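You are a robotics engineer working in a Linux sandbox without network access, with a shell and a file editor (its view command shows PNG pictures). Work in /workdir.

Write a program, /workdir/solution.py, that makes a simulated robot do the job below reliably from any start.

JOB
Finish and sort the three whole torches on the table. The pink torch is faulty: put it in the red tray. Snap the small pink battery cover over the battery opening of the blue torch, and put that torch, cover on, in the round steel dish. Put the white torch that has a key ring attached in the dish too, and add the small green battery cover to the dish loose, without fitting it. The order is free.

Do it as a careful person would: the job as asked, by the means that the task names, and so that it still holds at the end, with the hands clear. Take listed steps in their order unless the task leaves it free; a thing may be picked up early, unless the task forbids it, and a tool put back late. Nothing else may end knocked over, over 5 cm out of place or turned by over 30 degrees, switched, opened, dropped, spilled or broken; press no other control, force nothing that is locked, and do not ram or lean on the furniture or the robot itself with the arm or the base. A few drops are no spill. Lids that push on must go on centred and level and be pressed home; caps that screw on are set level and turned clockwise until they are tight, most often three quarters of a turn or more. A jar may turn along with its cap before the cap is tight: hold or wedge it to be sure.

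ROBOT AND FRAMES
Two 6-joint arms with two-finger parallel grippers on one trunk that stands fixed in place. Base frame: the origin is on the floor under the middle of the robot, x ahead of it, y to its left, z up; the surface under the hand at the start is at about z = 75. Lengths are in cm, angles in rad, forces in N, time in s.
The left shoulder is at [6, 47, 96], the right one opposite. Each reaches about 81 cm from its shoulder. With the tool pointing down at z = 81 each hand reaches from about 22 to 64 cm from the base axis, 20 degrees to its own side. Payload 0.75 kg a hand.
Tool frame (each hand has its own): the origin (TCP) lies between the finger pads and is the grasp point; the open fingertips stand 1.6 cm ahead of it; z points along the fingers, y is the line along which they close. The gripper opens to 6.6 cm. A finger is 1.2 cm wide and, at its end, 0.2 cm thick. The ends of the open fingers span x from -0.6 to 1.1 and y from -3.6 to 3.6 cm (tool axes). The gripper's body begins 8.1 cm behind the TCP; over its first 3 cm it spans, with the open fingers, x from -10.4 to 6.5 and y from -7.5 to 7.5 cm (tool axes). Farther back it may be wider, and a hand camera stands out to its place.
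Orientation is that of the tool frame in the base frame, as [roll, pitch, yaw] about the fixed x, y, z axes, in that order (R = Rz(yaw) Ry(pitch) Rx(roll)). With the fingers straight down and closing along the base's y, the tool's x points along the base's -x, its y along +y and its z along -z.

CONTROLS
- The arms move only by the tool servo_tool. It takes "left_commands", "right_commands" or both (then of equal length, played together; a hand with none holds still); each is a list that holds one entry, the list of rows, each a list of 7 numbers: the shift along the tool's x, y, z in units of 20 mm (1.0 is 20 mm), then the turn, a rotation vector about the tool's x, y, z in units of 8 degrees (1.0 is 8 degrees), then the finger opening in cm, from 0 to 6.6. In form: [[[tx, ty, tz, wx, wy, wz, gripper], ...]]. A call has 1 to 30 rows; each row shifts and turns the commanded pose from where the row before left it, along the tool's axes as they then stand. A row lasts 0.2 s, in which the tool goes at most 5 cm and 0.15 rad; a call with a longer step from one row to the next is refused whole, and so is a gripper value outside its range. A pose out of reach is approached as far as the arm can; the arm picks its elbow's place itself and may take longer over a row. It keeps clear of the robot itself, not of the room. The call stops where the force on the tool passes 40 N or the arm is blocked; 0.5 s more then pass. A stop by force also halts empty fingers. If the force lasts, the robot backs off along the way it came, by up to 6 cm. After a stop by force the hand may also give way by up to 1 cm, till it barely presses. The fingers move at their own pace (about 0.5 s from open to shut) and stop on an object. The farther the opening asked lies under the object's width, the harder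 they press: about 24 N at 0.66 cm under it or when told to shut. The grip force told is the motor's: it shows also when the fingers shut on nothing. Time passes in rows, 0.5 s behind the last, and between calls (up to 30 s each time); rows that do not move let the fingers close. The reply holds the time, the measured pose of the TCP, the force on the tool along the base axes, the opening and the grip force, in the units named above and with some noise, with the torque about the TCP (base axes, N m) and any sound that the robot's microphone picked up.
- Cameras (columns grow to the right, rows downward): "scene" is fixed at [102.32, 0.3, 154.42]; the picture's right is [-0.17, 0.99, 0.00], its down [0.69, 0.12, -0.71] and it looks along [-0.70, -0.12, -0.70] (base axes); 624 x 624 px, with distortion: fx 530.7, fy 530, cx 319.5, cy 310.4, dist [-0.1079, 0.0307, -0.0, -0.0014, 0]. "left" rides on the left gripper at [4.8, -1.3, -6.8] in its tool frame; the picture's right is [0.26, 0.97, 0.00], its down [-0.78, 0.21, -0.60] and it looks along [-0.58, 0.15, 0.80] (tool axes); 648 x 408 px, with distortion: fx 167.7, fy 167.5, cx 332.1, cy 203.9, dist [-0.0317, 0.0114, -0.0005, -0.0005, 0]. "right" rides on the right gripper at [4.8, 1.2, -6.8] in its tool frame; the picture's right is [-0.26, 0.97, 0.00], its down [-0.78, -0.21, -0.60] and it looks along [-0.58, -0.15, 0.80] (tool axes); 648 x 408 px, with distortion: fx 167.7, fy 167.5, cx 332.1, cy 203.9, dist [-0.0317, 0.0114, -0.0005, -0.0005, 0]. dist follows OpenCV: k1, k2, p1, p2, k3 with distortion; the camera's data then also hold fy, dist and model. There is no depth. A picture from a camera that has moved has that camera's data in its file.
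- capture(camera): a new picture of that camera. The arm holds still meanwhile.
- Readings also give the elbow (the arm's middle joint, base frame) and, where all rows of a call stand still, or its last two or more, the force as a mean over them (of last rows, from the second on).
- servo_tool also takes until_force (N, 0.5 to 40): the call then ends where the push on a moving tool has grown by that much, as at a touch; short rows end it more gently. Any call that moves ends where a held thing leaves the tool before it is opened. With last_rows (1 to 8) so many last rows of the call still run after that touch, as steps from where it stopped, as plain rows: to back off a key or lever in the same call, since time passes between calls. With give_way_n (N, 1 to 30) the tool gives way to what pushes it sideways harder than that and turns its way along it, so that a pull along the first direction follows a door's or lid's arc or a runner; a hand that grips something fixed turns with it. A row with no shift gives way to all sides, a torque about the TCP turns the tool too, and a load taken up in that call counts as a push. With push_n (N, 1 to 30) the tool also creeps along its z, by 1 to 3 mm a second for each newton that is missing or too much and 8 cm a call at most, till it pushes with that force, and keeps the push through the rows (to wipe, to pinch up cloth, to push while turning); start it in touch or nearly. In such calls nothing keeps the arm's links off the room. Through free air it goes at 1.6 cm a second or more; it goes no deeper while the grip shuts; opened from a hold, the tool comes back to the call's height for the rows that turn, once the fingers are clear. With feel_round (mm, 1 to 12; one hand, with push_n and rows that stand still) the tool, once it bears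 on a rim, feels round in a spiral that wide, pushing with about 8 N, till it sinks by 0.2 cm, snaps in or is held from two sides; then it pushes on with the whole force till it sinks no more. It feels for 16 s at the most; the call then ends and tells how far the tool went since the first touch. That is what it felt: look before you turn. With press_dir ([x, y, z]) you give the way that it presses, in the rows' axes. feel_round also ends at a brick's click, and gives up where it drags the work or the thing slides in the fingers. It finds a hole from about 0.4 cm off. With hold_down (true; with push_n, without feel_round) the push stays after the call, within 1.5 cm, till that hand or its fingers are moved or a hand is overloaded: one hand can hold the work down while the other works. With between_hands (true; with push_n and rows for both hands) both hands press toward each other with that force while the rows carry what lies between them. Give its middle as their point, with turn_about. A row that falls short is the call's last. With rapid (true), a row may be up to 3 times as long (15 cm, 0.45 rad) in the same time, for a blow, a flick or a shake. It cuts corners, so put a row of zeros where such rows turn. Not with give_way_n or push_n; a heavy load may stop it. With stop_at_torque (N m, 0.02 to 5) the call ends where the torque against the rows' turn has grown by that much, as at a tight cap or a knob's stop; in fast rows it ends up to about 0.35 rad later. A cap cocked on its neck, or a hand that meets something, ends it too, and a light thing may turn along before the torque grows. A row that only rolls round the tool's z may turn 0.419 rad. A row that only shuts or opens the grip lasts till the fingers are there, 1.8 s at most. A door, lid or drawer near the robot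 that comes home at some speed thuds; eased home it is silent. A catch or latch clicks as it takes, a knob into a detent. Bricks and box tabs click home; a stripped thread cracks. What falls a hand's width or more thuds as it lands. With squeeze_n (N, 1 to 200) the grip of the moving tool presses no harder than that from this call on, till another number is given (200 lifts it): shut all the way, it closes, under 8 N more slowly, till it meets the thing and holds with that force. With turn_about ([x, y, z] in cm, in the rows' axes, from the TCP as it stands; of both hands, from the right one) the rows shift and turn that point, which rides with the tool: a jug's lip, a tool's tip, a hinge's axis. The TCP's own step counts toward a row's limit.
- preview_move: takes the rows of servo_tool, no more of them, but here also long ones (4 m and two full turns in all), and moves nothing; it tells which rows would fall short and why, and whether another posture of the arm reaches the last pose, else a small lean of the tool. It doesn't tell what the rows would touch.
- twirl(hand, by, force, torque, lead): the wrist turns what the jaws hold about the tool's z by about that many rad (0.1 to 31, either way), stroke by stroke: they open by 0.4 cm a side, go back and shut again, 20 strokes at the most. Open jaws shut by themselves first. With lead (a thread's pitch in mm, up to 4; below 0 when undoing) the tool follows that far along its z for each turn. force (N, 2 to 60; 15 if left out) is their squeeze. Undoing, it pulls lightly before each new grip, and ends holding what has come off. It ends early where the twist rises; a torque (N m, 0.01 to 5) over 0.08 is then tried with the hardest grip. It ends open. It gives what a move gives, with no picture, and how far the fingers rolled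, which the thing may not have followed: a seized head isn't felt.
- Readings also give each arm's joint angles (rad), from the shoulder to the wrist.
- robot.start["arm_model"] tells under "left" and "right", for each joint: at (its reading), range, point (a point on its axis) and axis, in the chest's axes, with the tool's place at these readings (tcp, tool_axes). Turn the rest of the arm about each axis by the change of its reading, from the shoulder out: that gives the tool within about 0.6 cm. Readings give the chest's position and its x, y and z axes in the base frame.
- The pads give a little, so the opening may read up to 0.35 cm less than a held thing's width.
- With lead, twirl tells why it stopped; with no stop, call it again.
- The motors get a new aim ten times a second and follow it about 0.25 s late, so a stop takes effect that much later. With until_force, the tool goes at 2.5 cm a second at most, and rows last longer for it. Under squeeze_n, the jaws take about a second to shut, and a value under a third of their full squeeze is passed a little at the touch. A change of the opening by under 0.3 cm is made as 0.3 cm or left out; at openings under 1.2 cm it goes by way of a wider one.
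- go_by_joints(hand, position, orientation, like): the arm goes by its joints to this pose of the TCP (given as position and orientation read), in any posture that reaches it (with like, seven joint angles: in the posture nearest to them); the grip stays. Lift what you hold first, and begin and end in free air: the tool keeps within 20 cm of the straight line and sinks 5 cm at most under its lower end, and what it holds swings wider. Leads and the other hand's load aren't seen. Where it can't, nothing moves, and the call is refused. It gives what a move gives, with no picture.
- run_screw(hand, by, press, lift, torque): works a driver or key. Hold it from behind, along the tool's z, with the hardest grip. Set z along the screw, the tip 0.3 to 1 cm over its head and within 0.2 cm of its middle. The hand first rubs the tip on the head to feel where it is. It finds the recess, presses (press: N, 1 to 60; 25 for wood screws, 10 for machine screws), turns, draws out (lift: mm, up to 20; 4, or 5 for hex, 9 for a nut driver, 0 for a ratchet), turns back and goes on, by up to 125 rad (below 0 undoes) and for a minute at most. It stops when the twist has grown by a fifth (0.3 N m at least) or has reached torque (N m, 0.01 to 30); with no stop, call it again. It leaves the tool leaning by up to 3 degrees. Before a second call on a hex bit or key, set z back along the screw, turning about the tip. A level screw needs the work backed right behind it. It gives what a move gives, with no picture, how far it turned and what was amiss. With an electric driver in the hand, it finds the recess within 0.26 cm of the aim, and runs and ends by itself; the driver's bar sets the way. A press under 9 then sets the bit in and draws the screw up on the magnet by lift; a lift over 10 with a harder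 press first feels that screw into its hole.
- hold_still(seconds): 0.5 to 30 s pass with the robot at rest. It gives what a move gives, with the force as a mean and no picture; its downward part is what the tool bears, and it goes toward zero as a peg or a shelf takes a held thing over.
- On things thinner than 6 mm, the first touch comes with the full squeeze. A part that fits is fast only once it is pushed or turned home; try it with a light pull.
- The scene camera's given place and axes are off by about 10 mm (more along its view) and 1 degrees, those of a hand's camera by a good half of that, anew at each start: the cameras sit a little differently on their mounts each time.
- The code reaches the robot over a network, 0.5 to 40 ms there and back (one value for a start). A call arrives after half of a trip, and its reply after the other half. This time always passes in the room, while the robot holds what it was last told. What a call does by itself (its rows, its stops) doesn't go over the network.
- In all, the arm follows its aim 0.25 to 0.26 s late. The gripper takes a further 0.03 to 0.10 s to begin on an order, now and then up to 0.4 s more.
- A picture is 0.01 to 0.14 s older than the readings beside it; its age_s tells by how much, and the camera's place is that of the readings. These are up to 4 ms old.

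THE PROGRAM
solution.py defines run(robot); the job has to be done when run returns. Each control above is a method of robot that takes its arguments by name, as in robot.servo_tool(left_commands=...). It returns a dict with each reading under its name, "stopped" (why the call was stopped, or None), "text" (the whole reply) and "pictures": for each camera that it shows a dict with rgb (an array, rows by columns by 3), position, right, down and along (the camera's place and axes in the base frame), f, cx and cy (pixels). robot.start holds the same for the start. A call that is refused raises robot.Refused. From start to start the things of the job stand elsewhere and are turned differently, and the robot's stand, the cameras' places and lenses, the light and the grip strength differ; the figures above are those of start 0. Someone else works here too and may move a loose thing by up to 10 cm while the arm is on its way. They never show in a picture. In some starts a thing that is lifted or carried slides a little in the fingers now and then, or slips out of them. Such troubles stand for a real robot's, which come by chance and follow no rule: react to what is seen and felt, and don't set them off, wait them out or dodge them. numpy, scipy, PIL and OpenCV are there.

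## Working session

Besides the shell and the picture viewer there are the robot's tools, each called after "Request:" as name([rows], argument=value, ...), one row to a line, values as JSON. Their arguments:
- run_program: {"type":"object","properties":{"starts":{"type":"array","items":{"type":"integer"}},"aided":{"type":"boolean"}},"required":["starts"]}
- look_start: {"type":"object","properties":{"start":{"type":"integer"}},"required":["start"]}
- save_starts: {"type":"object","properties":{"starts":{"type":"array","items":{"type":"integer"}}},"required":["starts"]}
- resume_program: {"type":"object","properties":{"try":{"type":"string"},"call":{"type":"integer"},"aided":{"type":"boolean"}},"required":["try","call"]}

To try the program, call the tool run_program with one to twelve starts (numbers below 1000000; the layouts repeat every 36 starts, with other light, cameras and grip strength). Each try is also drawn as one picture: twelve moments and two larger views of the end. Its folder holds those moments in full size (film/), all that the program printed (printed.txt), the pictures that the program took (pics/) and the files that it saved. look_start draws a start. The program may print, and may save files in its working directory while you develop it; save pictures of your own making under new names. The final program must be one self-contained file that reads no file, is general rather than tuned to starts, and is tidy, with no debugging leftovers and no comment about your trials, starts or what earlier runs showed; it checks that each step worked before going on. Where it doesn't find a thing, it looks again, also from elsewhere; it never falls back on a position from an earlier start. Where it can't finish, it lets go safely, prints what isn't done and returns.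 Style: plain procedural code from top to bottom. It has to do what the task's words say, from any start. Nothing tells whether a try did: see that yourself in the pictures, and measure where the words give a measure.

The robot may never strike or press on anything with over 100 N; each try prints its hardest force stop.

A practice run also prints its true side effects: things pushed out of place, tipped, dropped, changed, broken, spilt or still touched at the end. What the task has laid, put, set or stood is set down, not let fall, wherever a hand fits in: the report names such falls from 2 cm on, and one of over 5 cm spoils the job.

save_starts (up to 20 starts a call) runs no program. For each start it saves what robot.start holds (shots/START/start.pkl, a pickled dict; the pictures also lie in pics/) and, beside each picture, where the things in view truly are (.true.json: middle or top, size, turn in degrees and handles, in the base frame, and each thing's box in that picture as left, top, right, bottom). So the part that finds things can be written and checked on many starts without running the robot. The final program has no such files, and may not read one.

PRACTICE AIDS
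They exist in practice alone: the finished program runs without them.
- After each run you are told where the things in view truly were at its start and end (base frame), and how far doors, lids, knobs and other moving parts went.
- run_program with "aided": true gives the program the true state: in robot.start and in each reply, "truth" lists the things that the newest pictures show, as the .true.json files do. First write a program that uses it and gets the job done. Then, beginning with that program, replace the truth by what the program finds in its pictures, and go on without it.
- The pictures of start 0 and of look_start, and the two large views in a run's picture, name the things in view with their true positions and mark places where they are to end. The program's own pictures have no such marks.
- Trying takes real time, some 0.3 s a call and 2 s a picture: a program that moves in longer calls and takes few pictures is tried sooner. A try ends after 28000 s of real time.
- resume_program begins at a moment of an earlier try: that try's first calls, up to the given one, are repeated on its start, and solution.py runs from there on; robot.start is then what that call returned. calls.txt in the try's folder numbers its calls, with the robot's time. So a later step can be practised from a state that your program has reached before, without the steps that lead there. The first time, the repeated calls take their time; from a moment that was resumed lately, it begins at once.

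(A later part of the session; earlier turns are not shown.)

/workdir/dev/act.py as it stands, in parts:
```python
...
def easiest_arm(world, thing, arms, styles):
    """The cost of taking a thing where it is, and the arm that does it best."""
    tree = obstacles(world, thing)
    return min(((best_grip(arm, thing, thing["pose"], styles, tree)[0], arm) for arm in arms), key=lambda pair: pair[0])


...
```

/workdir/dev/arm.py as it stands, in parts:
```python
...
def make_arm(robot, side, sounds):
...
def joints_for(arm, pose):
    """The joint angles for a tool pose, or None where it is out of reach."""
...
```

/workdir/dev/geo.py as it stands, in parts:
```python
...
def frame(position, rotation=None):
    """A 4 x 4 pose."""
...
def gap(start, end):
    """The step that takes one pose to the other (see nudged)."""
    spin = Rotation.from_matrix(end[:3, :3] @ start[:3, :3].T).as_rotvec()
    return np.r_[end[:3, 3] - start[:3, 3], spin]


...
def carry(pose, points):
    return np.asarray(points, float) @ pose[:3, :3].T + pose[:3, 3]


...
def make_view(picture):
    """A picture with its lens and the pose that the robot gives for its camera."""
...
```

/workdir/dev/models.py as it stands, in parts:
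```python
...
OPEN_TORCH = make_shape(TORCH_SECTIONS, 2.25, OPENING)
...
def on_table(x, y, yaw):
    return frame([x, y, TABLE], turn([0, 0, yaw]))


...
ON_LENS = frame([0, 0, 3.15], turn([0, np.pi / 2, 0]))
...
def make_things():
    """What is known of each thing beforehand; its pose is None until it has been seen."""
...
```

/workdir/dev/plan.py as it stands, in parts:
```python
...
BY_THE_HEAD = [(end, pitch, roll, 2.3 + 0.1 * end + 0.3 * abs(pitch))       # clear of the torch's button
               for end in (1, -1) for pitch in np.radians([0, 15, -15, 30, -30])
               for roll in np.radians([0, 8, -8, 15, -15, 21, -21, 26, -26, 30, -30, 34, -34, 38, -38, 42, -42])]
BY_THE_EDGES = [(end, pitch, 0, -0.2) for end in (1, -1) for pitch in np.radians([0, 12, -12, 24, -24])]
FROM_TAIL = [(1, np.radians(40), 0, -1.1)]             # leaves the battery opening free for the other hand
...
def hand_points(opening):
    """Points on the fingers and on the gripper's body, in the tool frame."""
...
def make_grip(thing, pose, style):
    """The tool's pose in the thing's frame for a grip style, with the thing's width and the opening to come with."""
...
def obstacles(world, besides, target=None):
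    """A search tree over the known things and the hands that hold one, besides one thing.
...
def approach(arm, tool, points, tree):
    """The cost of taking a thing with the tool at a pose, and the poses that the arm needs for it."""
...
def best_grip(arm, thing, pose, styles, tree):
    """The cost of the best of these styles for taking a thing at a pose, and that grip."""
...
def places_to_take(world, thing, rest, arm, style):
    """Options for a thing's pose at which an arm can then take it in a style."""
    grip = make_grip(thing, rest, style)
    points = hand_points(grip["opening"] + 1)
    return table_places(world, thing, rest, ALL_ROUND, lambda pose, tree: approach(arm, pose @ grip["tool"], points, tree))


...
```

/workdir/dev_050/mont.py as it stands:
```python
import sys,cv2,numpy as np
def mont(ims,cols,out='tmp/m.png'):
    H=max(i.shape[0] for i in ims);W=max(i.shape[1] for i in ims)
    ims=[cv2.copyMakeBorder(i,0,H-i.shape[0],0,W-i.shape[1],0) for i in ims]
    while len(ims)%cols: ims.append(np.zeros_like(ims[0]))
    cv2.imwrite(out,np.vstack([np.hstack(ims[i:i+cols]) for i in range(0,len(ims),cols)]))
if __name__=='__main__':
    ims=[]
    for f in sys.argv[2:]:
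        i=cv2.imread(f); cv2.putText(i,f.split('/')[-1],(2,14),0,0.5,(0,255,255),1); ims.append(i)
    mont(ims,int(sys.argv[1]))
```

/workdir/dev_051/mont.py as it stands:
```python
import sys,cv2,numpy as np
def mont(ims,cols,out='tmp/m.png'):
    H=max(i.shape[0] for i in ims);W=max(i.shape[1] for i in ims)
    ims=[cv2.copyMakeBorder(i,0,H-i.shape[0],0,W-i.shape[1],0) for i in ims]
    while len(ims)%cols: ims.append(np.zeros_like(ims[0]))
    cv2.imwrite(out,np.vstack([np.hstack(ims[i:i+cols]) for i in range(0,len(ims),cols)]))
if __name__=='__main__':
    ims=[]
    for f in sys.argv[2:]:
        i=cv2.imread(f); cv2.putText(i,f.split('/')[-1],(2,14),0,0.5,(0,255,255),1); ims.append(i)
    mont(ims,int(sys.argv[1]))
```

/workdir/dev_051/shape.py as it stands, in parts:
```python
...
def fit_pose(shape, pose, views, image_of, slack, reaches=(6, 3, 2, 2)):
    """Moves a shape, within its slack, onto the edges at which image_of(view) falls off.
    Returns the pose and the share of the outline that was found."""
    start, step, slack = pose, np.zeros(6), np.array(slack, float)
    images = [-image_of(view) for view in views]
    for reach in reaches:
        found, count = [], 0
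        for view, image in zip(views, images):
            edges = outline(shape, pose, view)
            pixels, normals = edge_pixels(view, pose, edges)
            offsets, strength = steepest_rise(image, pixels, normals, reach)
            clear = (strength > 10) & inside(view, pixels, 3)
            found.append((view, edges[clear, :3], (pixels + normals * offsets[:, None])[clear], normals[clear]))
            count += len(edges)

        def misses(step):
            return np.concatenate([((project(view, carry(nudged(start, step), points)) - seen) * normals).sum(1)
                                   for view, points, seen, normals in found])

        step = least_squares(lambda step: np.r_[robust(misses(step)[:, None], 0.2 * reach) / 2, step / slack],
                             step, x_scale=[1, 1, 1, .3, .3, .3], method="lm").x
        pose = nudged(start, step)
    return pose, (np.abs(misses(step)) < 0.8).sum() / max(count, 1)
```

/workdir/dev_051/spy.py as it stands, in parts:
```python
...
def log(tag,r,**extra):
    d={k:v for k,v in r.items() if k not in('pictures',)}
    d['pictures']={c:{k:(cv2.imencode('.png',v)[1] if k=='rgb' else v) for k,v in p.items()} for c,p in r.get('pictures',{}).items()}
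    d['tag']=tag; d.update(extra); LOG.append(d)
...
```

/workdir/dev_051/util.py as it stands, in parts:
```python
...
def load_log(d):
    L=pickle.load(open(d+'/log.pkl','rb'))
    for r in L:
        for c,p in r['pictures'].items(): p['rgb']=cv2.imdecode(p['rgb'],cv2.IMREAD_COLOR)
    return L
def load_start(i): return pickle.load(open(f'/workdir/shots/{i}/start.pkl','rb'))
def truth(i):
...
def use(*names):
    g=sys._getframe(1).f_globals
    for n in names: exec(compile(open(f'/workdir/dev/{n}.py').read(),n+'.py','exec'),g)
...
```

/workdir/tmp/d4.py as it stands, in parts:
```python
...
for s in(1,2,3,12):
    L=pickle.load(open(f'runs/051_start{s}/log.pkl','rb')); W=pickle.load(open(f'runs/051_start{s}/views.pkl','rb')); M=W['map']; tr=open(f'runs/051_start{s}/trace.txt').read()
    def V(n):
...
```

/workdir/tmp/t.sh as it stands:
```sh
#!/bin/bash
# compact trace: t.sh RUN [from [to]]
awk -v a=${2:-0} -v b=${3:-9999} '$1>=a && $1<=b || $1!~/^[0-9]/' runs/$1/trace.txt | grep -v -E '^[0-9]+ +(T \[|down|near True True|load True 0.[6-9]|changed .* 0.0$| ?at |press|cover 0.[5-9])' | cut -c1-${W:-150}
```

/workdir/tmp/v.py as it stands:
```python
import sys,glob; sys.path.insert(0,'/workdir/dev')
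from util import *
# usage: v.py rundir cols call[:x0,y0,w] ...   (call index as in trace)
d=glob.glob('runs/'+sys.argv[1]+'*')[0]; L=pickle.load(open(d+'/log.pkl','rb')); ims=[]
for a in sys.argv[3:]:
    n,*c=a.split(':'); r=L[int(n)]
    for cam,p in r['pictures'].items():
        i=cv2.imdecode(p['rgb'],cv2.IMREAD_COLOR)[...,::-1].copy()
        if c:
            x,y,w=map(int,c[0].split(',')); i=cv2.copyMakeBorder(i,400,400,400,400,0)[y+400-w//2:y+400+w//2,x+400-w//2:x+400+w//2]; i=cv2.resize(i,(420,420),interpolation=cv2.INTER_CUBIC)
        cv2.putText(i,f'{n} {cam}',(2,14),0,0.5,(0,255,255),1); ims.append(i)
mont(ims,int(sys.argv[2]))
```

View /workdir/tmp/m1.png

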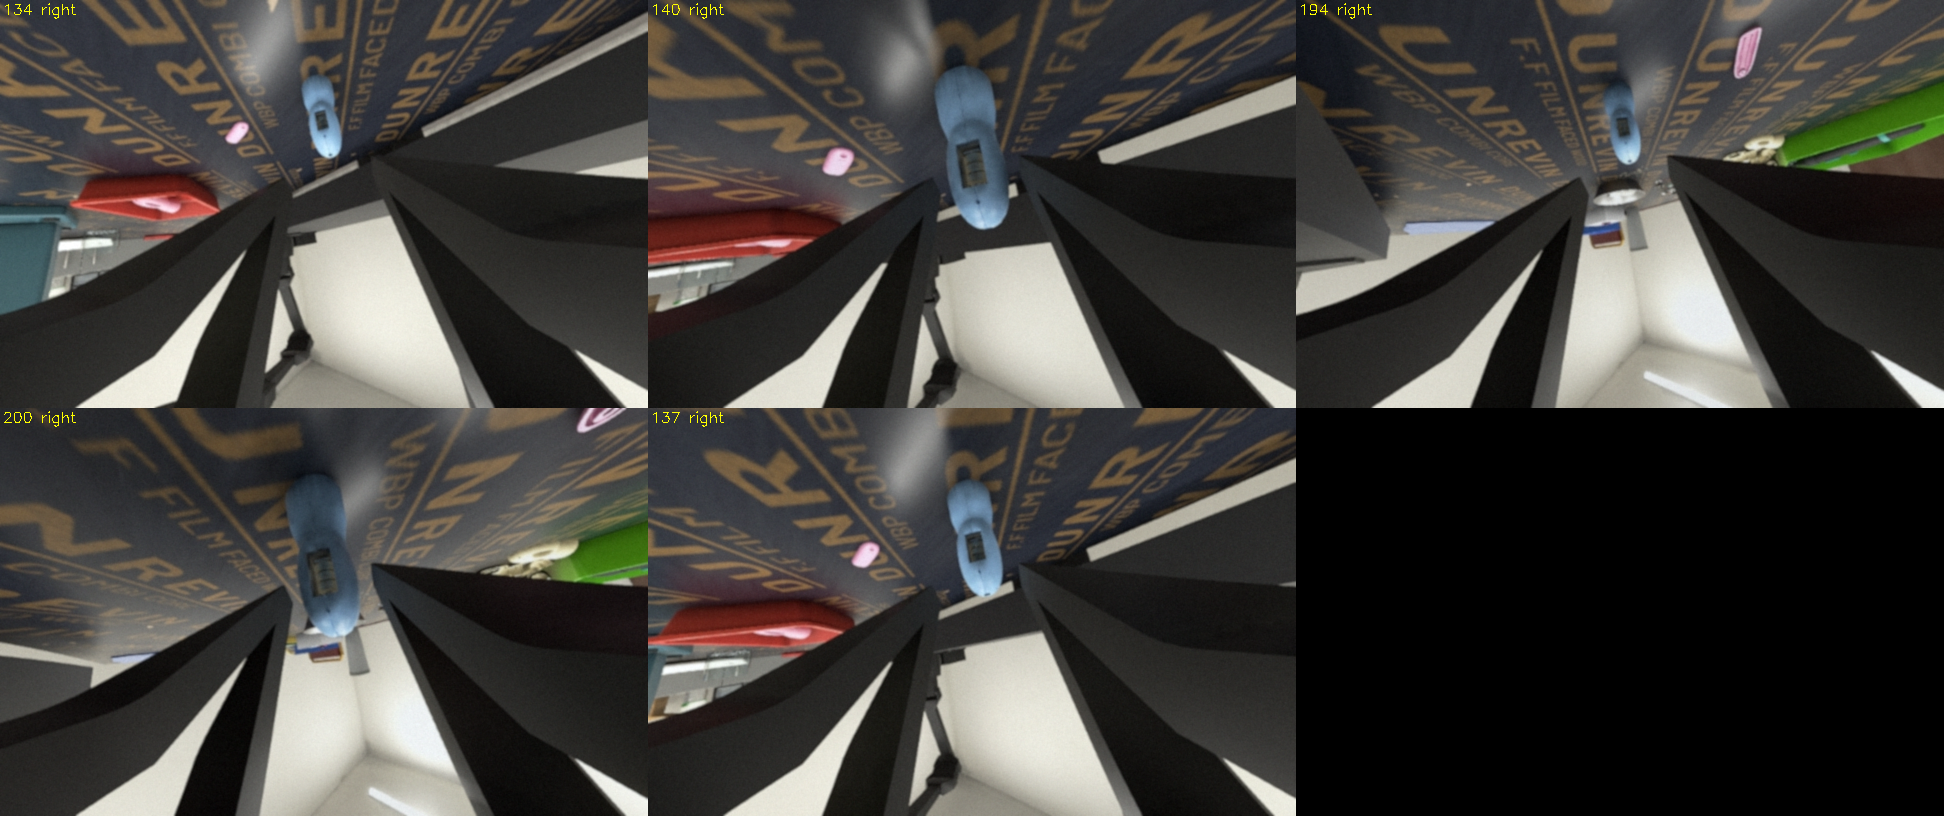

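View /workdir/tmp/m.png

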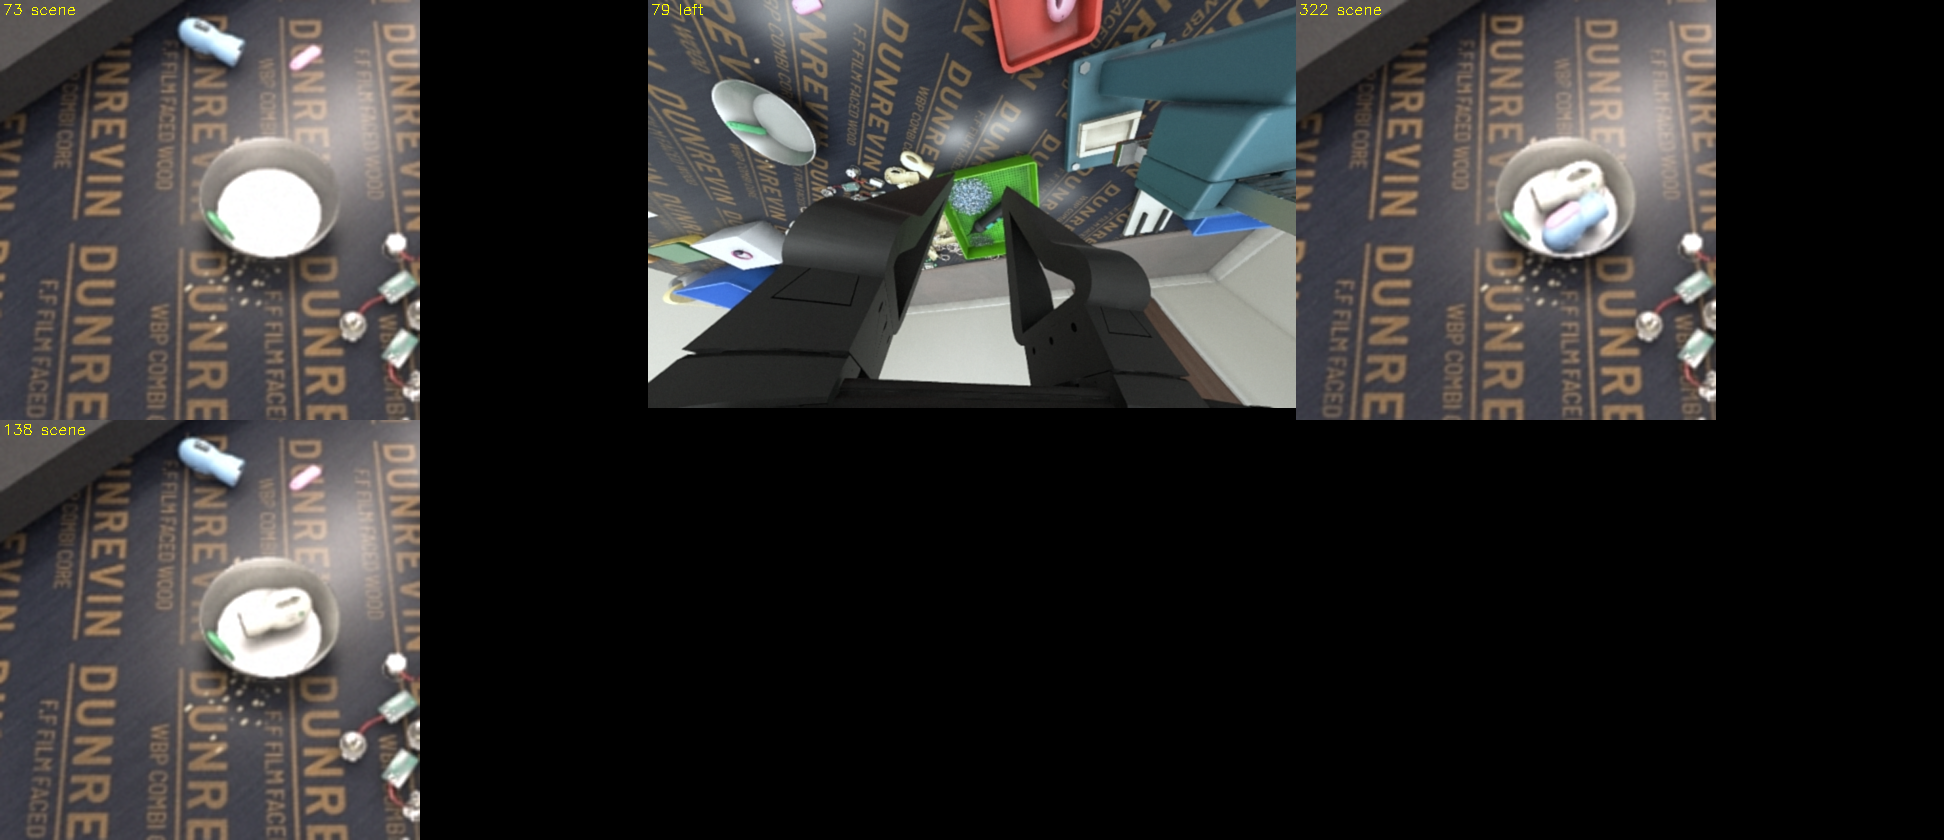

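```bash
cd /workdir; W=170 tmp/t.sh 052_start10 27 400 | grep -v -E "sight [a-z]+ [a-z]+$" | head -90
```

```text
27   sight dish 0.87 <[44.25 -8.7  75.01] [-0.  1. -8.]>
27   sight tray 0.86 <[27.99 12.68 75.  ] [0. 1. 0.]>
27   sight pink torch 0.85 <[48.17 16.76 76.2 ] [ -98.   -0. -107.]>
27   sight white torch 0.83 <[ 64.98 -22.87  76.2 ] [-98.  -0. -69.]>
27   sight blue torch 0.78 <[40.2   3.72 76.5 ] [ -1.   7. -77.]>
27   sight pink cover 0.93 <[34.81  9.72 75.  ] [-0.  1. 92.]>
27   sight green cover 0.93 <[26.44 -7.99 75.  ] [   1.    0. -135.]>
27 reach pink torch 0.2 0.2
30 confirm pink torch 0.9 True <[48.7  16.5  76.51] [  -0.    7. -113.]>
30 pick left pink torch [  0.     0.   126.05] -1 2.6
40  shut 2.46 2.6 [ 0.04  0.    0.   -0.   -0.   -0.  ]
40 put in pink torch <[29.11 10.74 77.83] [180.   0. 120.]>
42   stands tray 0.54 [ 0.09 -0.02]
43   stands tray 0.77 [-0.01  0.01]
56   changed tray 18.6
56   sight tray 0.8 <[28.04 12.67 75.  ] [0. 2. 0.]>
56   changed tray 18.6
56 SORTED pink torch True True
56 reach green cover 0.3 0.3
59 confirm green cover 0.91 True <[26.55 -7.99 74.98] [  -0.   -0. -135.]>
59 pick right green cover [ 12.     0.   -11.46] 1 1.27
65  hollow 0.003
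70  shut 1.09 1.27 [-0.   -0.    0.04  0.   -0.1  -0.  ]
70 put in green cover <[44.37 -8.58 77.8 ] [-180.    0. -135.]>
72   stands dish 0.62 [-0.09  0.  ]
86   changed dish 6.6
86   sight dish 0.86 <[44.25 -8.69 75.01] [0. 1. 8.]>
86   sight green cover 0.57 <[43.36 -8.66 75.  ] [-0. -0. 44.]>
86   changed dish 6.5
86 SORTED green cover True True
86 reach white torch 1.9 1.9
89 confirm white torch 0.82 True <[ 65.03 -22.87  76.18] [-98.  -0. -67.]>
89 pick right white torch [  0.    21.   137.51] 1 2.77
99  shut 2.46 2.77 [-0.05  0.    0.14 -0.   -0.   -0.  ]
99 put in white torch <[44.05 -6.26 79.81] [-173.  -25.   28.]>
101   stands dish 0.41 [-0.07 -0.01]
114   changed dish 25.5
114   sight dish 0.81 <[44.26 -8.69 75.01] [-0.  1. -9.]>
114   changed green cover 6.5
114   changed dish 25.4
114 SORTED white torch True True
114 reach pink cover 18.1 15.2
114 reach blue torch 0.8 0.5
117 confirm blue torch 0.92 True <[40.25  3.71 76.52] [ -0.   6. -75.]>
117 pick left blue torch [ 24.     0.   -63.03] 1 2.36
126  shut 2.18 2.36 [ 0.01  0.   -0.03  0.    0.1  -0.  ]
126 set down blue torch <[40.    4.   78.15] [165.  90.   0.]>
133  load False 0.55 [ 0.05 -0.    0.11  1.   -0.1  -0.3 ]
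141 confirm blue torch 0.93 True <[40.17  4.08 78.21] [ 84.  90. -82.]>
141 pick right blue torch [ 40.     0.   -63.03] 1 2.36
151  shut 2.14 2.36 [-0.02 -0.    0.04  0.   -0.1   0.  ]
152  load True 0.45 [ 0.04 -0.   -0.05 -0.2   0.2   0.  ]
152  window 0.31486052
167 confirm pink cover 0.93 True <[34.9   9.67 74.99] [ 0. -0. 90.]>
167 pick left pink cover [-24.     0.   -11.46] -1 1.27
173  hollow 0.0
174 !! stopped in row 3 (left hand): the force on the tool passed its limit at 40 N (the readings are from after the stop); the commanded pose is now the measured one
175 !! stopped in row 4 (left hand): the force on the tool passed its limit at 40 N (the readings are from after the stop); the commanded pose is now the measured one
177  shut 0.0 1.27 [-1.49  0.    1.48 -0.   -2.2   0.  ]
182   sight pink cover 0.94 <[34.8   9.71 75.  ] [-0.  0. 92.]> 0.71 [27.41 13.46] 0.66 [27.58 11.16]
182 set down blue torch <[32.   -2.   78.15] [-150.   90.    0.]>
185  load True 0.54 [ 0.03 -0.01 -0.02  0.   -0.   -0.2 ]
189  load True 0.52 [ 0.04 -0.01 -0.04 -0.4  -0.4  -0.2 ]
195   changed tray 33.0
195   sight tray 0.8 <[27.04  9.99 75.  ] [1. 2. 8.]>
195   changed pink torch 18.4
195   sight blue torch 0.88 <[31.99 -2.08 78.15] [ -3.  89. 146.]>
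195   changed pink cover 2.8
195   sight pink cover 0.94 <[34.8   9.71 75.  ] [-0.  0. 92.]> 0.72 [27.41 13.45] 0.66 [27.59 11.16]
195 SORTED blue torch False False
195 reach pink cover 9.0 8.2
198 confirm blue torch 0.81 True <[32.12 -2.11 78.16] [  5.  89. 156.]>
198 pick right blue torch [ 40.     0.   -63.03] 1 2.36
208   sight blue torch 0.88 <[31.99 -2.08 78.15] [ -4.  89. 145.]>
211 confirm blue torch 0.78 True <[32.14 -2.12 78.17] [ 27.  89. 178.]>
211 pick right blue torch [ 40.     0.   -63.03] 1 2.36
221  shut 2.14 2.36 [-0.07  0.   -0.05 -0.    0.1   0.  ]
222  load True 0.45 [-0.09 -0.02 -0.04 -0.1   1.4  -0.2 ]
222  window 0.1963098
222 set down blue torch <[30.  -4.  76.5] [  0.   7. 120.]>
237   sight blue torch 0.82 <[29.77 -3.89 76.5 ] [  1.   6. 120.]>
240 confirm blue torch 0.9 True <[29.91 -3.92 76.52] [  0.   7. 120.]>
240 pick right blue torch [ 40.     0.   -63.03] 1 2.36
249  shut 2.18 2.36 [ 0.    0.    0.08 -0.   -0.1  -0.  ]
250  window 0.47527015
263 confirm pink cover 0.95 True <[34.89  9.67 74.99] [ 0. -1. 90.]>
263 pick left pink cover [-24.     0.   -11.46] -1 1.27
269  hollow 0.0
274  shut 1.09 1.27 [-0.07  0.   -0.01 -0.    0.   -0.  ]
276 STATE ahead
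```

```bash
cd /workdir; cat dev/util.py; cat > tmp/e1.py <<'EOF'
import sys,re,glob; sys.path.insert(0,'dev')
from util import *
use('geo','kin','arm','reg','fing')
src=open('dev/shape.py').read().replace('strength > 10','strength > THR[0]'); THR=[10]; exec(src)
use('models','col','find')
def trace(*a): pass
def blueness(k):
    def f(view):
        rgb=view['rgb'].astype(np.float32); return rgb[...,2]+k*np.maximum(rgb[...,2]-rgb[...,0],0)
    return f
T=make_things()
for d in sorted(glob.glob('runs/05[12]_start*')):
    L=pickle.load(open(d+'/log.pkl','rb')); V=pickle.load(open(d+'/views.pkl','rb'))['views']; name=None; cnt=0
    for l in open(d+'/trace.txt'):
        w=l.split()
        if len(w)<3: continue
        if w[1]=='pick': name=' '.join(w[3:5])
        if w[1]=='confirm': name=' '.join(w[2:4])
        if name!='blue torch' or w[1] not in('near','load','confirm') or int(w[0])>260: continue
        n=int(w[0]); 
        if n not in V: continue
        p=list(L[n]['pictures'].values())[0]; v=make_view(dict(p,rgb=cv2.imdecode(p['rgb'],cv2.IMREAD_COLOR)))
        if w[1]=='load':
            if V[n]['load'] is None: continue
            v['pose']=V[n]['mount']; pose=V[n]['load']; slack=[.3,.1,.3,.05,.1,.05]
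        else:
            x=list(map(float,re.findall(r'-?[\d.]+',l[l.index('<'):]))); pose=frame(x[:3],Rotation.from_euler('xyz',x[3:],degrees=True).as_matrix()); v['pose']=V[n]['pose']; slack=[1,1,.03,.02,.02,.3]
        o=''; ref=None
        for im,thr in((bright_blue,10),(bright_blue,5),(blueness(1),7),(blueness(2),8)):
            THR[0]=thr; q,s=fit_pose(OPEN_TORCH,pose,[v],im,slack,(6,3,2,2))
            ref=q if ref is None else ref
            g=gap(ref,q); away=fit_pose(OPEN_TORCH,pose@frame([2.5,1.5,0]),[v],im,slack,(6,3,2,2))[1]
            o+=' | %.2f %.2f %3.0f (%.2f)'%(s,np.linalg.norm(g[:3]),np.degrees(np.linalg.norm(g[3:])),away)
        if w[1]=='load' or cnt%3==0 or n>190: print(d[5:],n,w[1][:4],o)
        cnt+=1
EOF
python tmp/e1.py | awk '{k=$1; c[k]++; if (c[k]<=11 || $5<0.5) print}' | cut -c5- | head -130
```

```text
import pickle, json, sys, time, glob, os
import numpy as np, cv2
np.set_printoptions(suppress=True,linewidth=220,precision=3)
sys.path.insert(0,'/workdir/dev')
from mont import mont
def load_log(d):
    L=pickle.load(open(d+'/log.pkl','rb'))
    for r in L:
        for c,p in r['pictures'].items(): p['rgb']=cv2.imdecode(p['rgb'],cv2.IMREAD_COLOR)
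    return L
def load_start(i): return pickle.load(open(f'/workdir/shots/{i}/start.pkl','rb'))
def truth(i):
    T={}
    for c in ['scene','left','right']:
        for t in json.load(open(f'/workdir/shots/{i}/pics/000_{c}.true.json'))['things']:
            n=t['name']
            if n=='torch': n='white' if t['tilt']>50 else 'pink'
            if n=='covered torch': n='blue'
            if n=='battery cover': n='pc' if t['centre'][1]>-3 and t['yaw']==90 else 'gc'
            n={'steel parts dish':'dish','red reject tray':'tray'}.get(n,n)
            T.setdefault(n,t)
    return T
def use(*names):
    g=sys._getframe(1).f_globals
    for n in names: exec(compile(open(f'/workdir/dev/{n}.py').read(),n+'.py','exec'),g)
def deg(s): return np.r_[s[:3],np.degrees(s[3:6])].round(2)
start1 138 conf  | 0.89 0.00   0 (0.11) | 0.89 0.00   0 (0.14) | 0.86 0.02   0 (0.13) | 0.86 0.02   1 (0.19)
start1 147 load  | 0.91 0.00   0 (0.13) | 0.91 0.00   0 (0.14) | 0.93 0.02   0 (0.13) | 0.94 0.03   0 (0.17)
start1 149 load  | 0.81 0.00   0 (0.12) | 0.81 0.01   0 (0.25) | 0.85 0.01   0 (0.22) | 0.85 0.01   0 (0.24)
start1 153 load  | 0.85 0.00   0 (0.11) | 0.86 0.01   0 (0.14) | 0.85 0.02   0 (0.13) | 0.86 0.02   1 (0.13)
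start1 159 load  | 0.87 0.00   0 (0.09) | 0.88 0.00   0 (0.14) | 0.88 0.01   0 (0.12) | 0.88 0.01   0 (0.14)
start12 117 conf  | 0.97 0.00   0 (0.11) | 0.97 0.00   0 (0.11) | 0.99 0.01   0 (0.11) | 0.94 0.01   1 (0.16)
start12 130 load  | 0.81 0.00   0 (0.12) | 0.82 0.01   0 (0.19) | 0.88 0.03   0 (0.14) | 0.85 0.05   1 (0.16)
start12 134 load  | 0.81 0.00   0 (0.11) | 0.82 0.01   0 (0.14) | 0.84 0.04   0 (0.06) | 0.85 0.07   1 (0.09)
start12 143 near  | 0.98 0.00   0 (0.19) | 0.99 0.00   0 (0.14) | 0.99 0.03   0 (0.17) | 0.99 0.05   0 (0.12)
start12 150 load  | 0.86 0.00   0 (0.12) | 0.88 0.00   0 (0.16) | 0.91 0.04   1 (0.13) | 0.90 0.05   1 (0.13)
start12 153 load  | 0.79 0.00   0 (0.12) | 0.78 0.02   0 (0.19) | 0.81 0.04   1 (0.14) | 0.74 0.03   0 (0.18)
start12 157 load  | 0.88 0.00   0 (0.12) | 0.90 0.01   0 (0.23) | 0.88 0.02   0 (0.13) | 0.82 0.01   0 (0.20)
start12 163 load  | 0.90 0.00   0 (0.14) | 0.92 0.00   0 (0.19) | 0.94 0.01   0 (0.13) | 0.95 0.01   0 (0.16)
start2 115 conf  | 0.93 0.00   0 (0.14) | 0.93 0.00   0 (0.10) | 0.95 0.01   0 (0.14) | 0.93 0.02   0 (0.24)
start2 127 load  | 0.81 0.00   0 (0.07) | 0.82 0.00   0 (0.09) | 0.87 0.02   0 (0.10) | 0.88 0.01   0 (0.12)
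start2 131 load  | 0.79 0.00   0 (0.05) | 0.84 0.01   0 (0.14) | 0.86 0.03   0 (0.09) | 0.88 0.03   0 (0.09)
start2 145 near  | 0.99 0.00   0 (0.11) | 0.99 0.00   0 (0.18) | 0.99 0.00   0 (0.11) | 0.99 0.00   0 (0.22)
start2 153 load  | 0.81 0.00   0 (0.15) | 0.81 0.00   0 (0.26) | 0.83 0.01   0 (0.22) | 0.83 0.02   1 (0.22)
start2 157 load  | 0.78 0.00   0 (0.15) | 0.81 0.01   0 (0.21) | 0.80 0.02   0 (0.14) | 0.80 0.03   1 (0.13)
start2 170 near  | 0.89 0.00   0 (0.12) | 0.89 0.00   0 (0.20) | 0.89 0.02   0 (0.18) | 0.89 0.03   0 (0.17)
start2 174 load  | 0.87 0.00   0 (0.13) | 0.90 0.00   0 (0.22) | 0.90 0.01   0 (0.17) | 0.89 0.01   0 (0.15)
start2 177 load  | 0.81 0.00   0 (0.12) | 0.81 0.00   0 (0.20) | 0.80 0.00   0 (0.19) | 0.78 0.01   0 (0.27)
start2 181 load  | 0.84 0.00   0 (0.09) | 0.85 0.00   0 (0.17) | 0.85 0.00   0 (0.17) | 0.84 0.01   0 (0.23)
start2 186 load  | 0.92 0.00   0 (0.08) | 0.93 0.00   0 (0.15) | 0.94 0.00   0 (0.13) | 0.94 0.01   0 (0.14)
start3 113 conf  | 1.00 0.00   0 (0.10) | 1.00 0.00   0 (0.13) | 1.00 0.00   0 (0.15) | 0.99 0.01   0 (0.17)
start3 125 load  | 0.76 0.00   0 (0.14) | 0.80 0.01   0 (0.17) | 0.85 0.02   0 (0.14) | 0.84 0.03   0 (0.13)
start3 128 load  | 0.72 0.00   0 (0.12) | 0.77 0.00   0 (0.18) | 0.80 0.04   1 (0.13) | 0.80 0.06   1 (0.13)
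start3 136 near  | 0.98 0.00   0 (0.12) | 1.00 0.00   0 (0.14) | 1.00 0.02   0 (0.11) | 0.99 0.03   0 (0.14)
start3 144 load  | 0.64 0.00   0 (0.10) | 0.76 0.00   0 (0.14) | 0.85 0.03   0 (0.13) | 0.86 0.05   1 (0.16)
start3 147 load  | 0.84 0.00   0 (0.11) | 0.85 0.01   0 (0.20) | 0.91 0.03   1 (0.14) | 0.91 0.04   1 (0.13)
start3 151 load  | 0.91 0.00   0 (0.11) | 0.91 0.01   0 (0.18) | 0.91 0.01   0 (0.12) | 0.91 0.01   0 (0.15)
start3 157 load  | 0.92 0.00   0 (0.11) | 0.94 0.00   0 (0.17) | 0.94 0.00   0 (0.13) | 0.92 0.01   0 (0.13)
start10 117 conf  | 1.00 0.00   0 (0.12) | 1.00 0.00   0 (0.14) | 1.00 0.01   0 (0.18) | 1.00 0.01   0 (0.22)
start10 129 load  | 0.68 0.00   0 (0.12) | 0.81 0.05   1 (0.21) | 0.84 0.09   1 (0.20) | 0.81 0.11   1 (0.19)
start10 133 load  | 0.55 0.00   0 (0.09) | 0.72 0.01   0 (0.14) | 0.72 0.03   0 (0.11) | 0.70 0.07   0 (0.13)
start10 144 near  | 0.90 0.00   0 (0.06) | 0.94 0.00   0 (0.14) | 0.93 0.03   0 (0.13) | 0.91 0.04   0 (0.11)
start10 152 load  | 0.46 0.00   0 (0.04) | 0.61 0.01   0 (0.15) | 0.67 0.08   1 (0.11) | 0.74 0.11   1 (0.09)
start10 155 load  | 0.79 0.00   0 (0.12) | 0.81 0.01   0 (0.17) | 0.83 0.03   0 (0.11) | 0.86 0.05   1 (0.13)
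start10 159 load  | 0.83 0.00   0 (0.11) | 0.84 0.02   0 (0.21) | 0.88 0.02   1 (0.11) | 0.89 0.01   1 (0.15)
start10 165 load  | 0.89 0.00   0 (0.10) | 0.89 0.00   0 (0.18) | 0.90 0.01   0 (0.14) | 0.91 0.02   0 (0.12)
start10 198 conf  | 0.81 0.00   0 (0.13) | 0.85 0.01   0 (0.23) | 0.87 0.04   1 (0.15) | 0.90 0.09   1 (0.17)
start10 201 near  | 0.77 0.00   0 (0.15) | 0.80 0.01   0 (0.18) | 0.84 0.04   1 (0.16) | 0.88 0.09   1 (0.15)
start10 204 near  | 0.43 0.00   0 (0.11) | 0.59 0.02   0 (0.17) | 0.64 0.04   0 (0.15) | 0.63 0.08   0 (0.11)
start10 217 near  | 0.45 0.00   0 (0.10) | 0.54 0.00   0 (0.18) | 0.65 0.03   0 (0.12) | 0.68 0.06   1 (0.16)
start10 222 load  | 0.45 0.00   0 (0.09) | 0.55 0.01   0 (0.19) | 0.59 0.04   1 (0.15) | 0.65 0.08   1 (0.13)
start5 140 conf  | 1.00 0.00   0 (0.13) | 1.00 0.00   0 (0.14) | 1.00 0.00   0 (0.13) | 1.00 0.00   0 (0.26)
start5 151 load  | 0.67 0.00   0 (0.11) | 0.76 0.02   0 (0.17) | 0.76 0.06   0 (0.22) | 0.77 0.08   0 (0.13)
start5 153 load  | 0.59 0.00   0 (0.07) | 0.66 0.03   0 (0.16) | 0.72 0.20   2 (0.22) | 0.74 0.22   2 (0.13)
start5 165 near  | 0.74 0.00   0 (0.09) | 0.84 0.02   0 (0.17) | 0.93 0.08   0 (0.10) | 0.93 0.10   1 (0.21)
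start5 172 load  | 0.42 0.00   0 (0.07) | 0.60 0.02   0 (0.14) | 0.79 0.02   1 (0.11) | 0.82 0.03   1 (0.11)
start5 175 load  | 0.89 0.00   0 (0.10) | 0.89 0.00   0 (0.17) | 0.87 0.01   0 (0.11) | 0.85 0.01   0 (0.15)
start5 179 load  | 0.87 0.00   0 (0.10) | 0.87 0.00   0 (0.17) | 0.85 0.02   0 (0.09) | 0.84 0.02   0 (0.14)
start5 185 load  | 0.90 0.00   0 (0.11) | 0.90 0.00   0 (0.14) | 0.91 0.01   0 (0.13) | 0.91 0.01   0 (0.13)
start6 136 conf  | 1.00 0.00   0 (0.10) | 1.00 0.00   0 (0.14) | 1.00 0.00   0 (0.13) | 1.00 0.01   0 (0.14)
start6 146 load  | 0.80 0.00   0 (0.13) | 0.81 0.00   0 (0.16) | 0.85 0.01   0 (0.17) | 0.87 0.01   0 (0.18)
start6 150 load  | 0.84 0.00   0 (0.13) | 0.85 0.00   0 (0.17) | 0.90 0.01   0 (0.15) | 0.91 0.02   0 (0.16)
start6 162 near  | 0.70 0.00   0 (0.08) | 0.70 0.00   0 (0.08) | 0.69 0.00   0 (0.09) | 0.70 0.00   0 (0.09)
start6 170 load  | 0.37 0.00   0 (0.06) | 0.52 0.04   3 (0.05) | 0.57 0.05   1 (0.06) | 0.56 0.07   1 (0.09)
start6 174 load  | 0.43 0.00   0 (0.06) | 0.52 0.00   0 (0.06) | 0.63 0.02   1 (0.06) | 0.58 0.02   2 (0.08)
start6 190 conf  | 0.56 0.00   0 (0.06) | 0.56 0.00   0 (0.13) | 0.56 0.00   0 (0.15) | 0.57 0.00   1 (0.15)
start7 138 conf  | 1.00 0.00   0 (0.15) | 1.00 0.00   0 (0.18) | 1.00 0.00   0 (0.14) | 1.00 0.00   0 (0.21)
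start7 150 load  | 0.83 0.00   0 (0.03) | 0.83 0.00   0 (0.13) | 0.85 0.01   0 (0.06) | 0.86 0.02   0 (0.06)
start7 153 load  | 0.85 0.00   0 (0.01) | 0.86 0.00   0 (0.04) | 0.85 0.01   0 (0.04) | 0.86 0.02   0 (0.03)
start7 167 near  | 1.00 0.00   0 (0.13) | 1.00 0.00   0 (0.10) | 1.00 0.01   0 (0.15) | 0.99 0.01   0 (0.17)
start7 178 load  | 0.38 0.00   0 (0.20) | 0.46 0.07   1 (0.25) | 0.44 0.02   1 (0.22) | 0.49 0.36   3 (0.22)
start7 182 load  | 0.39 0.00   0 (0.12) | 0.52 0.02   1 (0.16) | 0.56 0.04   1 (0.14) | 0.59 0.38   3 (0.14)
start7 191 conf  | 0.94 0.00   0 (0.11) | 0.96 0.00   0 (0.15) | 0.98 0.02   0 (0.12) | 0.98 0.02   0 (0.11)
start7 194 near  | 0.88 0.00   0 (0.06) | 0.94 0.01   0 (0.10) | 0.95 0.03   0 (0.08) | 0.95 0.04   0 (0.18)
start7 197 near  | 0.49 0.00   0 (0.09) | 0.65 0.06   1 (0.13) | 0.72 0.07   1 (0.11) | 0.76 0.09   1 (0.12)
start7 202 load  | 0.37 0.00   0 (0.05) | 0.53 0.13   2 (0.16) | 0.64 0.09   1 (0.13) | 0.76 0.04   1 (0.14)
start7 205 load  | 0.79 0.00   0 (0.11) | 0.79 0.00   0 (0.16) | 0.84 0.00   0 (0.13) | 0.84 0.02   0 (0.16)
start8 163 conf  | 1.00 0.00   0 (0.10) | 1.00 0.00   0 (0.19) | 1.00 0.00   0 (0.15) | 1.00 0.00   0 (0.22)
start8 175 load  | 0.93 0.00   0 (0.13) | 0.93 0.00   0 (0.20) | 0.93 0.01   0 (0.14) | 0.94 0.01   0 (0.18)
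start8 179 load  | 0.94 0.00   0 (0.10) | 0.94 0.00   0 (0.16) | 0.94 0.00   0 (0.11) | 0.94 0.01   0 (0.11)
start8 192 near  | 1.00 0.00   0 (0.10) | 1.00 0.00   0 (0.12) | 1.00 0.00   0 (0.10) | 1.00 0.01   0 (0.14)
start8 195 near  | 0.96 0.00   0 (0.10) | 0.96 0.00   0 (0.14) | 0.97 0.00   0 (0.10) | 0.98 0.00   0 (0.18)
start8 202 load  | 0.71 0.00   0 (0.19) | 0.78 0.00   0 (0.27) | 0.82 0.03   1 (0.22) | 0.86 0.04   1 (0.19)
start8 206 load  | 0.58 0.00   0 (0.14) | 0.66 0.00   0 (0.26) | 0.78 0.04   0 (0.19) | 0.81 0.07   1 (0.21)
start8 213 conf  | 0.97 0.00   0 (0.14) | 0.98 0.01   0 (0.23) | 0.99 0.02   0 (0.15) | 0.99 0.03   0 (0.16)
start8 216 near  | 0.94 0.00   0 (0.15) | 0.97 0.00   0 (0.15) | 0.97 0.02   0 (0.13) | 1.00 0.03   0 (0.12)
start8 219 near  | 0.83 0.00   0 (0.11) | 0.94 0.00   0 (0.13) | 0.95 0.02   0 (0.11) | 0.94 0.02   0 (0.12)
start8 224 load  | 0.81 0.00   0 (0.10) | 0.90 0.00   0 (0.13) | 0.90 0.01   0 (0.11) | 0.90 0.02   0 (0.13)
start9 112 conf  | 0.98 0.00   0 (0.11) | 0.98 0.00   0 (0.12) | 0.99 0.00   0 (0.11) | 1.00 0.00   0 (0.16)
start9 125 load  | 0.66 0.00   0 (0.10) | 0.67 0.01   0 (0.15) | 0.77 0.01   0 (0.14) | 0.78 0.02   0 (0.14)
start9 129 load  | 0.62 0.00   0 (0.11) | 0.69 0.01   0 (0.14) | 0.76 0.01   0 (0.14) | 0.78 0.02   0 (0.10)
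start9 137 near  | 0.93 0.00   0 (0.12) | 0.94 0.00   0 (0.14) | 0.96 0.03   0 (0.13) | 0.96 0.04   0 (0.10)
start9 143 load  | 0.87 0.00   0 (0.08) | 0.90 0.00   0 (0.12) | 0.93 0.02   0 (0.09) | 0.92 0.02   0 (0.09)
start9 146 load  | 0.86 0.00   0 (0.09) | 0.87 0.00   0 (0.16) | 0.85 0.01   0 (0.13) | 0.83 0.01   0 (0.16)
start9 150 load  | 0.85 0.00   0 (0.10) | 0.86 0.00   0 (0.11) | 0.85 0.00   0 (0.13) | 0.85 0.01   0 (0.15)
start9 156 load  | 0.88 0.00   0 (0.11) | 0.89 0.00   0 (0.14) | 0.87 0.01   0 (0.12) | 0.85 0.01   0 (0.17)
start9 194 conf  | 0.65 0.00   0 (0.15) | 0.73 0.02   0 (0.21) | 0.85 0.09   1 (0.21) | 0.91 0.11   1 (0.19)
start9 197 near  | 0.80 0.00   0 (0.15) | 0.84 0.00   0 (0.15) | 0.89 0.04   0 (0.08) | 0.92 0.06   0 (0.13)
start9 200 near  | 0.29 0.00   0 (0.08) | 0.45 0.02   0 (0.14) | 0.53 0.04   1 (0.11) | 0.62 0.07   1 (0.09)
start9 213 near  | 0.36 0.00   0 (0.10) | 0.52 0.03   1 (0.14) | 0.59 0.04   1 (0.12) | 0.68 0.07   1 (0.10)
start9 226 near  | 0.35 0.00   0 (0.08) | 0.53 0.02   1 (0.14) | 0.61 0.00   1 (0.10) | 0.65 0.02   1 (0.10)
start9 239 near  | 0.31 0.00   0 (0.07) | 0.46 0.01   0 (0.15) | 0.63 0.02   1 (0.12) | 0.68 0.03   1 (0.09)
start9 252 near  | 0.32 0.00   0 (0.10) | 0.51 0.01   0 (0.12) | 0.61 0.02   0 (0.10) | 0.63 0.05   0 (0.09)
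```

```bash
cd /workdir; cat > tmp/p6.py <<'EOF'
import sys; sys.path.insert(0,'dev')
from util import *
use('geo','kin','arm','reg','fing','shape','models','col','find','see','plan','act','job')
N={'pink torch':'pink','blue torch':'blue','white torch':'white','pink cover':'pc','green cover':'gc','dish':'dish','tray':'tray'}
def trace(*a): pass
def job(i):
    class R: start=load_start(i)
    w={'arms':[make_arm(R,s,[]) for s in('left','right')],'things':make_things()}; T=truth(i); o=str(i)
    for n in N:
        if N[n] not in T: continue
        t=T[N[n]]; th=w['things'][n]; th['pose']=on_table(*t['centre'][:2],np.radians(t['yaw']))@th['rests'][2 if n=='white torch' else 0]
    for n in ('pink torch','green cover','white torch','pink cover','blue torch'):
        th=w['things'][n]
        if th['pose'] is None: o+=' ?'; continue
        st=BY_THE_EDGES if th['flat'] else BY_THE_HEAD; tree=obstacles(w,th)
        c,arm=easiest_arm(w,th,w['arms'],st); c,g=best_grip(arm,th,th['pose'],st,tree)
        d=tree.query(carry(th['pose']@g['tool'],hand_points(g['opening'])))[0].min()
        o+=' | %s %.1f d%.2f'%(N[n],c,d) if d<1.0 or c>3 else ''
        if n in('pink torch','green cover','white torch'): th['pose']=None
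    return o
import multiprocessing as mp
with mp.Pool(os.cpu_count()) as p: print(*[s for s in p.map(job,range(36)) if len(s)>3],sep='\n')
EOF
python tmp/p6.py; python tmp/v.py 052_start10 3 167 170 173 182:470,340,160
```

```text
3 | white 3.3 d7.11
10 | pc 15.7 d0.12
11 | white 3.3 d4.57
12 | white 3.3 d8.03
17 | white 3.3 d3.26
19 | white 5.2 d12.09
22 | blue 0.8 d0.85
26 | white 3.3 d5.34
27 | white 3.3 d1.99
29 | blue 7.3 d8.78
30 | blue 4.2 d9.48
32 | pc 15.0 d0.14
34 | white 3.3 d4.02
```

View /workdir/tmp/m.png

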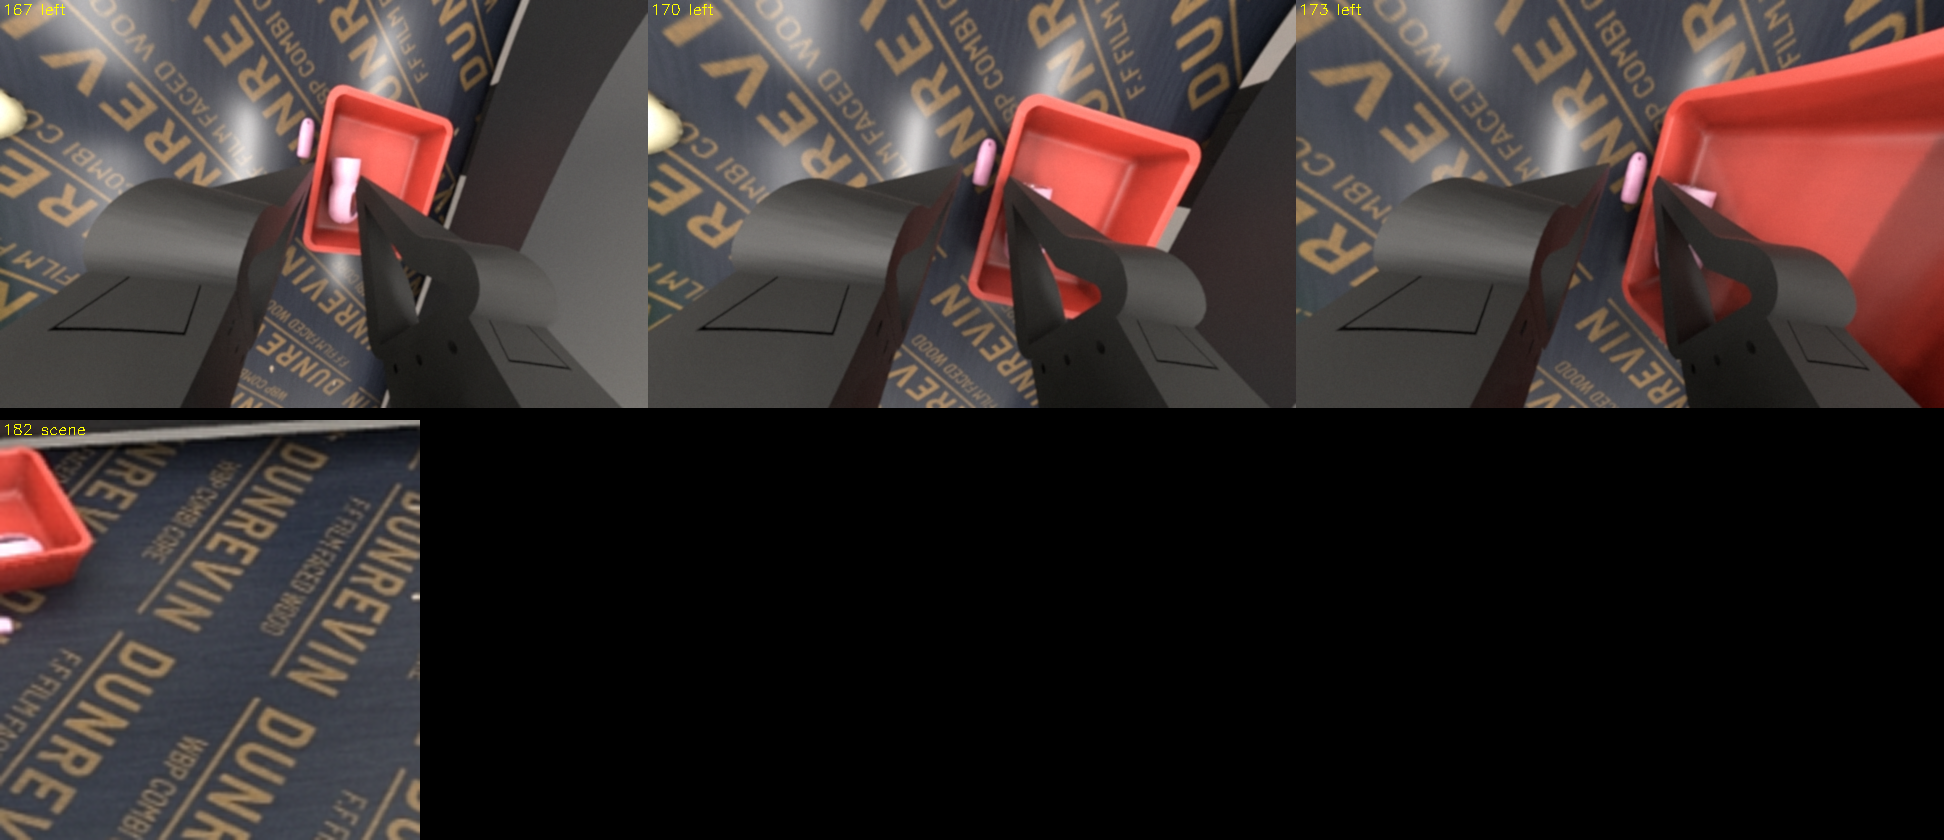

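```bash
cd /workdir; cat > tmp/p7.py <<'EOF'
import sys; sys.path.insert(0,'dev')
from util import *
use('geo','kin','arm','reg','fing','shape','models','col','find','see','plan','act','job')
class R: start=load_start(6)
w={'arms':[make_arm(R,s,[]) for s in('left','right')],'things':make_things()}; b=w['things']['blue torch']; tree=obstacles(w,b); arm=w['arms'][1]
g=make_grip(b,ON_LENS,FROM_TAIL[0]); P=hand_points(g['opening']+1)
print('      ',*['%4d'%y for y in range(-180,180,15)])
for x,y in((28,-2),(32,-2),(32,-12),(36,-2),(40,4),(40,-12),(28,-18),(32,10)):
    o=[]
    for yaw in range(-180,180,15):
        c,n=approach(arm,on_table(x,y,np.radians(yaw))@ON_LENS@g['tool'],P,tree)
        o.append('   x' if c>=100 else '   j' if any(joints_for(a,p) is None for a,p in n) else '%4.1f'%c)
    print('%2d %3d'%(x,y),*o)
t=time.time(); p=places_to_take(w,b,ON_LENS,arm,FROM_TAIL[0]); print(len(p),time.time()-t)
EOF
python tmp/p7.py
```

```text
       -180 -165 -150 -135 -120 -105  -90  -75  -60  -45  -30  -15    0   15   30   45   60   75   90  105  120  135  150  165
28  -2    x    x    x    x    x    j    j  0.3  0.3  0.3  0.4  0.4    x    x    x    x    x    x    x    x    x    x    x    x
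32  -2  0.3  0.3  0.3    j    j    j  0.3  0.3  0.3  0.3  0.3    x    x    x    x    x    x    x    x    x    x    x  0.3  0.3
32 -12  0.3  0.3    j    j    j    j  0.3  0.3  0.3  0.3  0.3  0.3  0.3    x    x    x    x    x    x  0.4  0.4  0.3  0.3  0.3
36  -2  0.4  0.4  0.4    j    j    j  0.3  0.3  0.3  0.3  0.9    x    x    x    x    x    x    x    x    x    x    x  0.4  0.4
40   4  0.4  0.4  0.4  0.4    j  0.3  0.3  0.3  0.8    x    x    x    x    x    x    x    x    x    x    x    x    x    x    j
40 -12  0.3  0.3    j    j    j    j  0.3  0.3  0.3  0.3  0.3    x    x    x    x    x    x    x    x    x  0.4  0.4  0.4  0.4
28 -18    x    x    x    x    x    j    j  0.3  0.3  0.3  0.3  0.3  0.3  0.3  0.3    j    j  0.4  0.4  3.0    x    x    x    x
32  10    j  0.4  0.3  0.3    j  0.4  0.4  0.4  0.6    j    x    x    x    x    x    x    x    x    x    x    x    x    x    x
1581 0.48656630516052246
```

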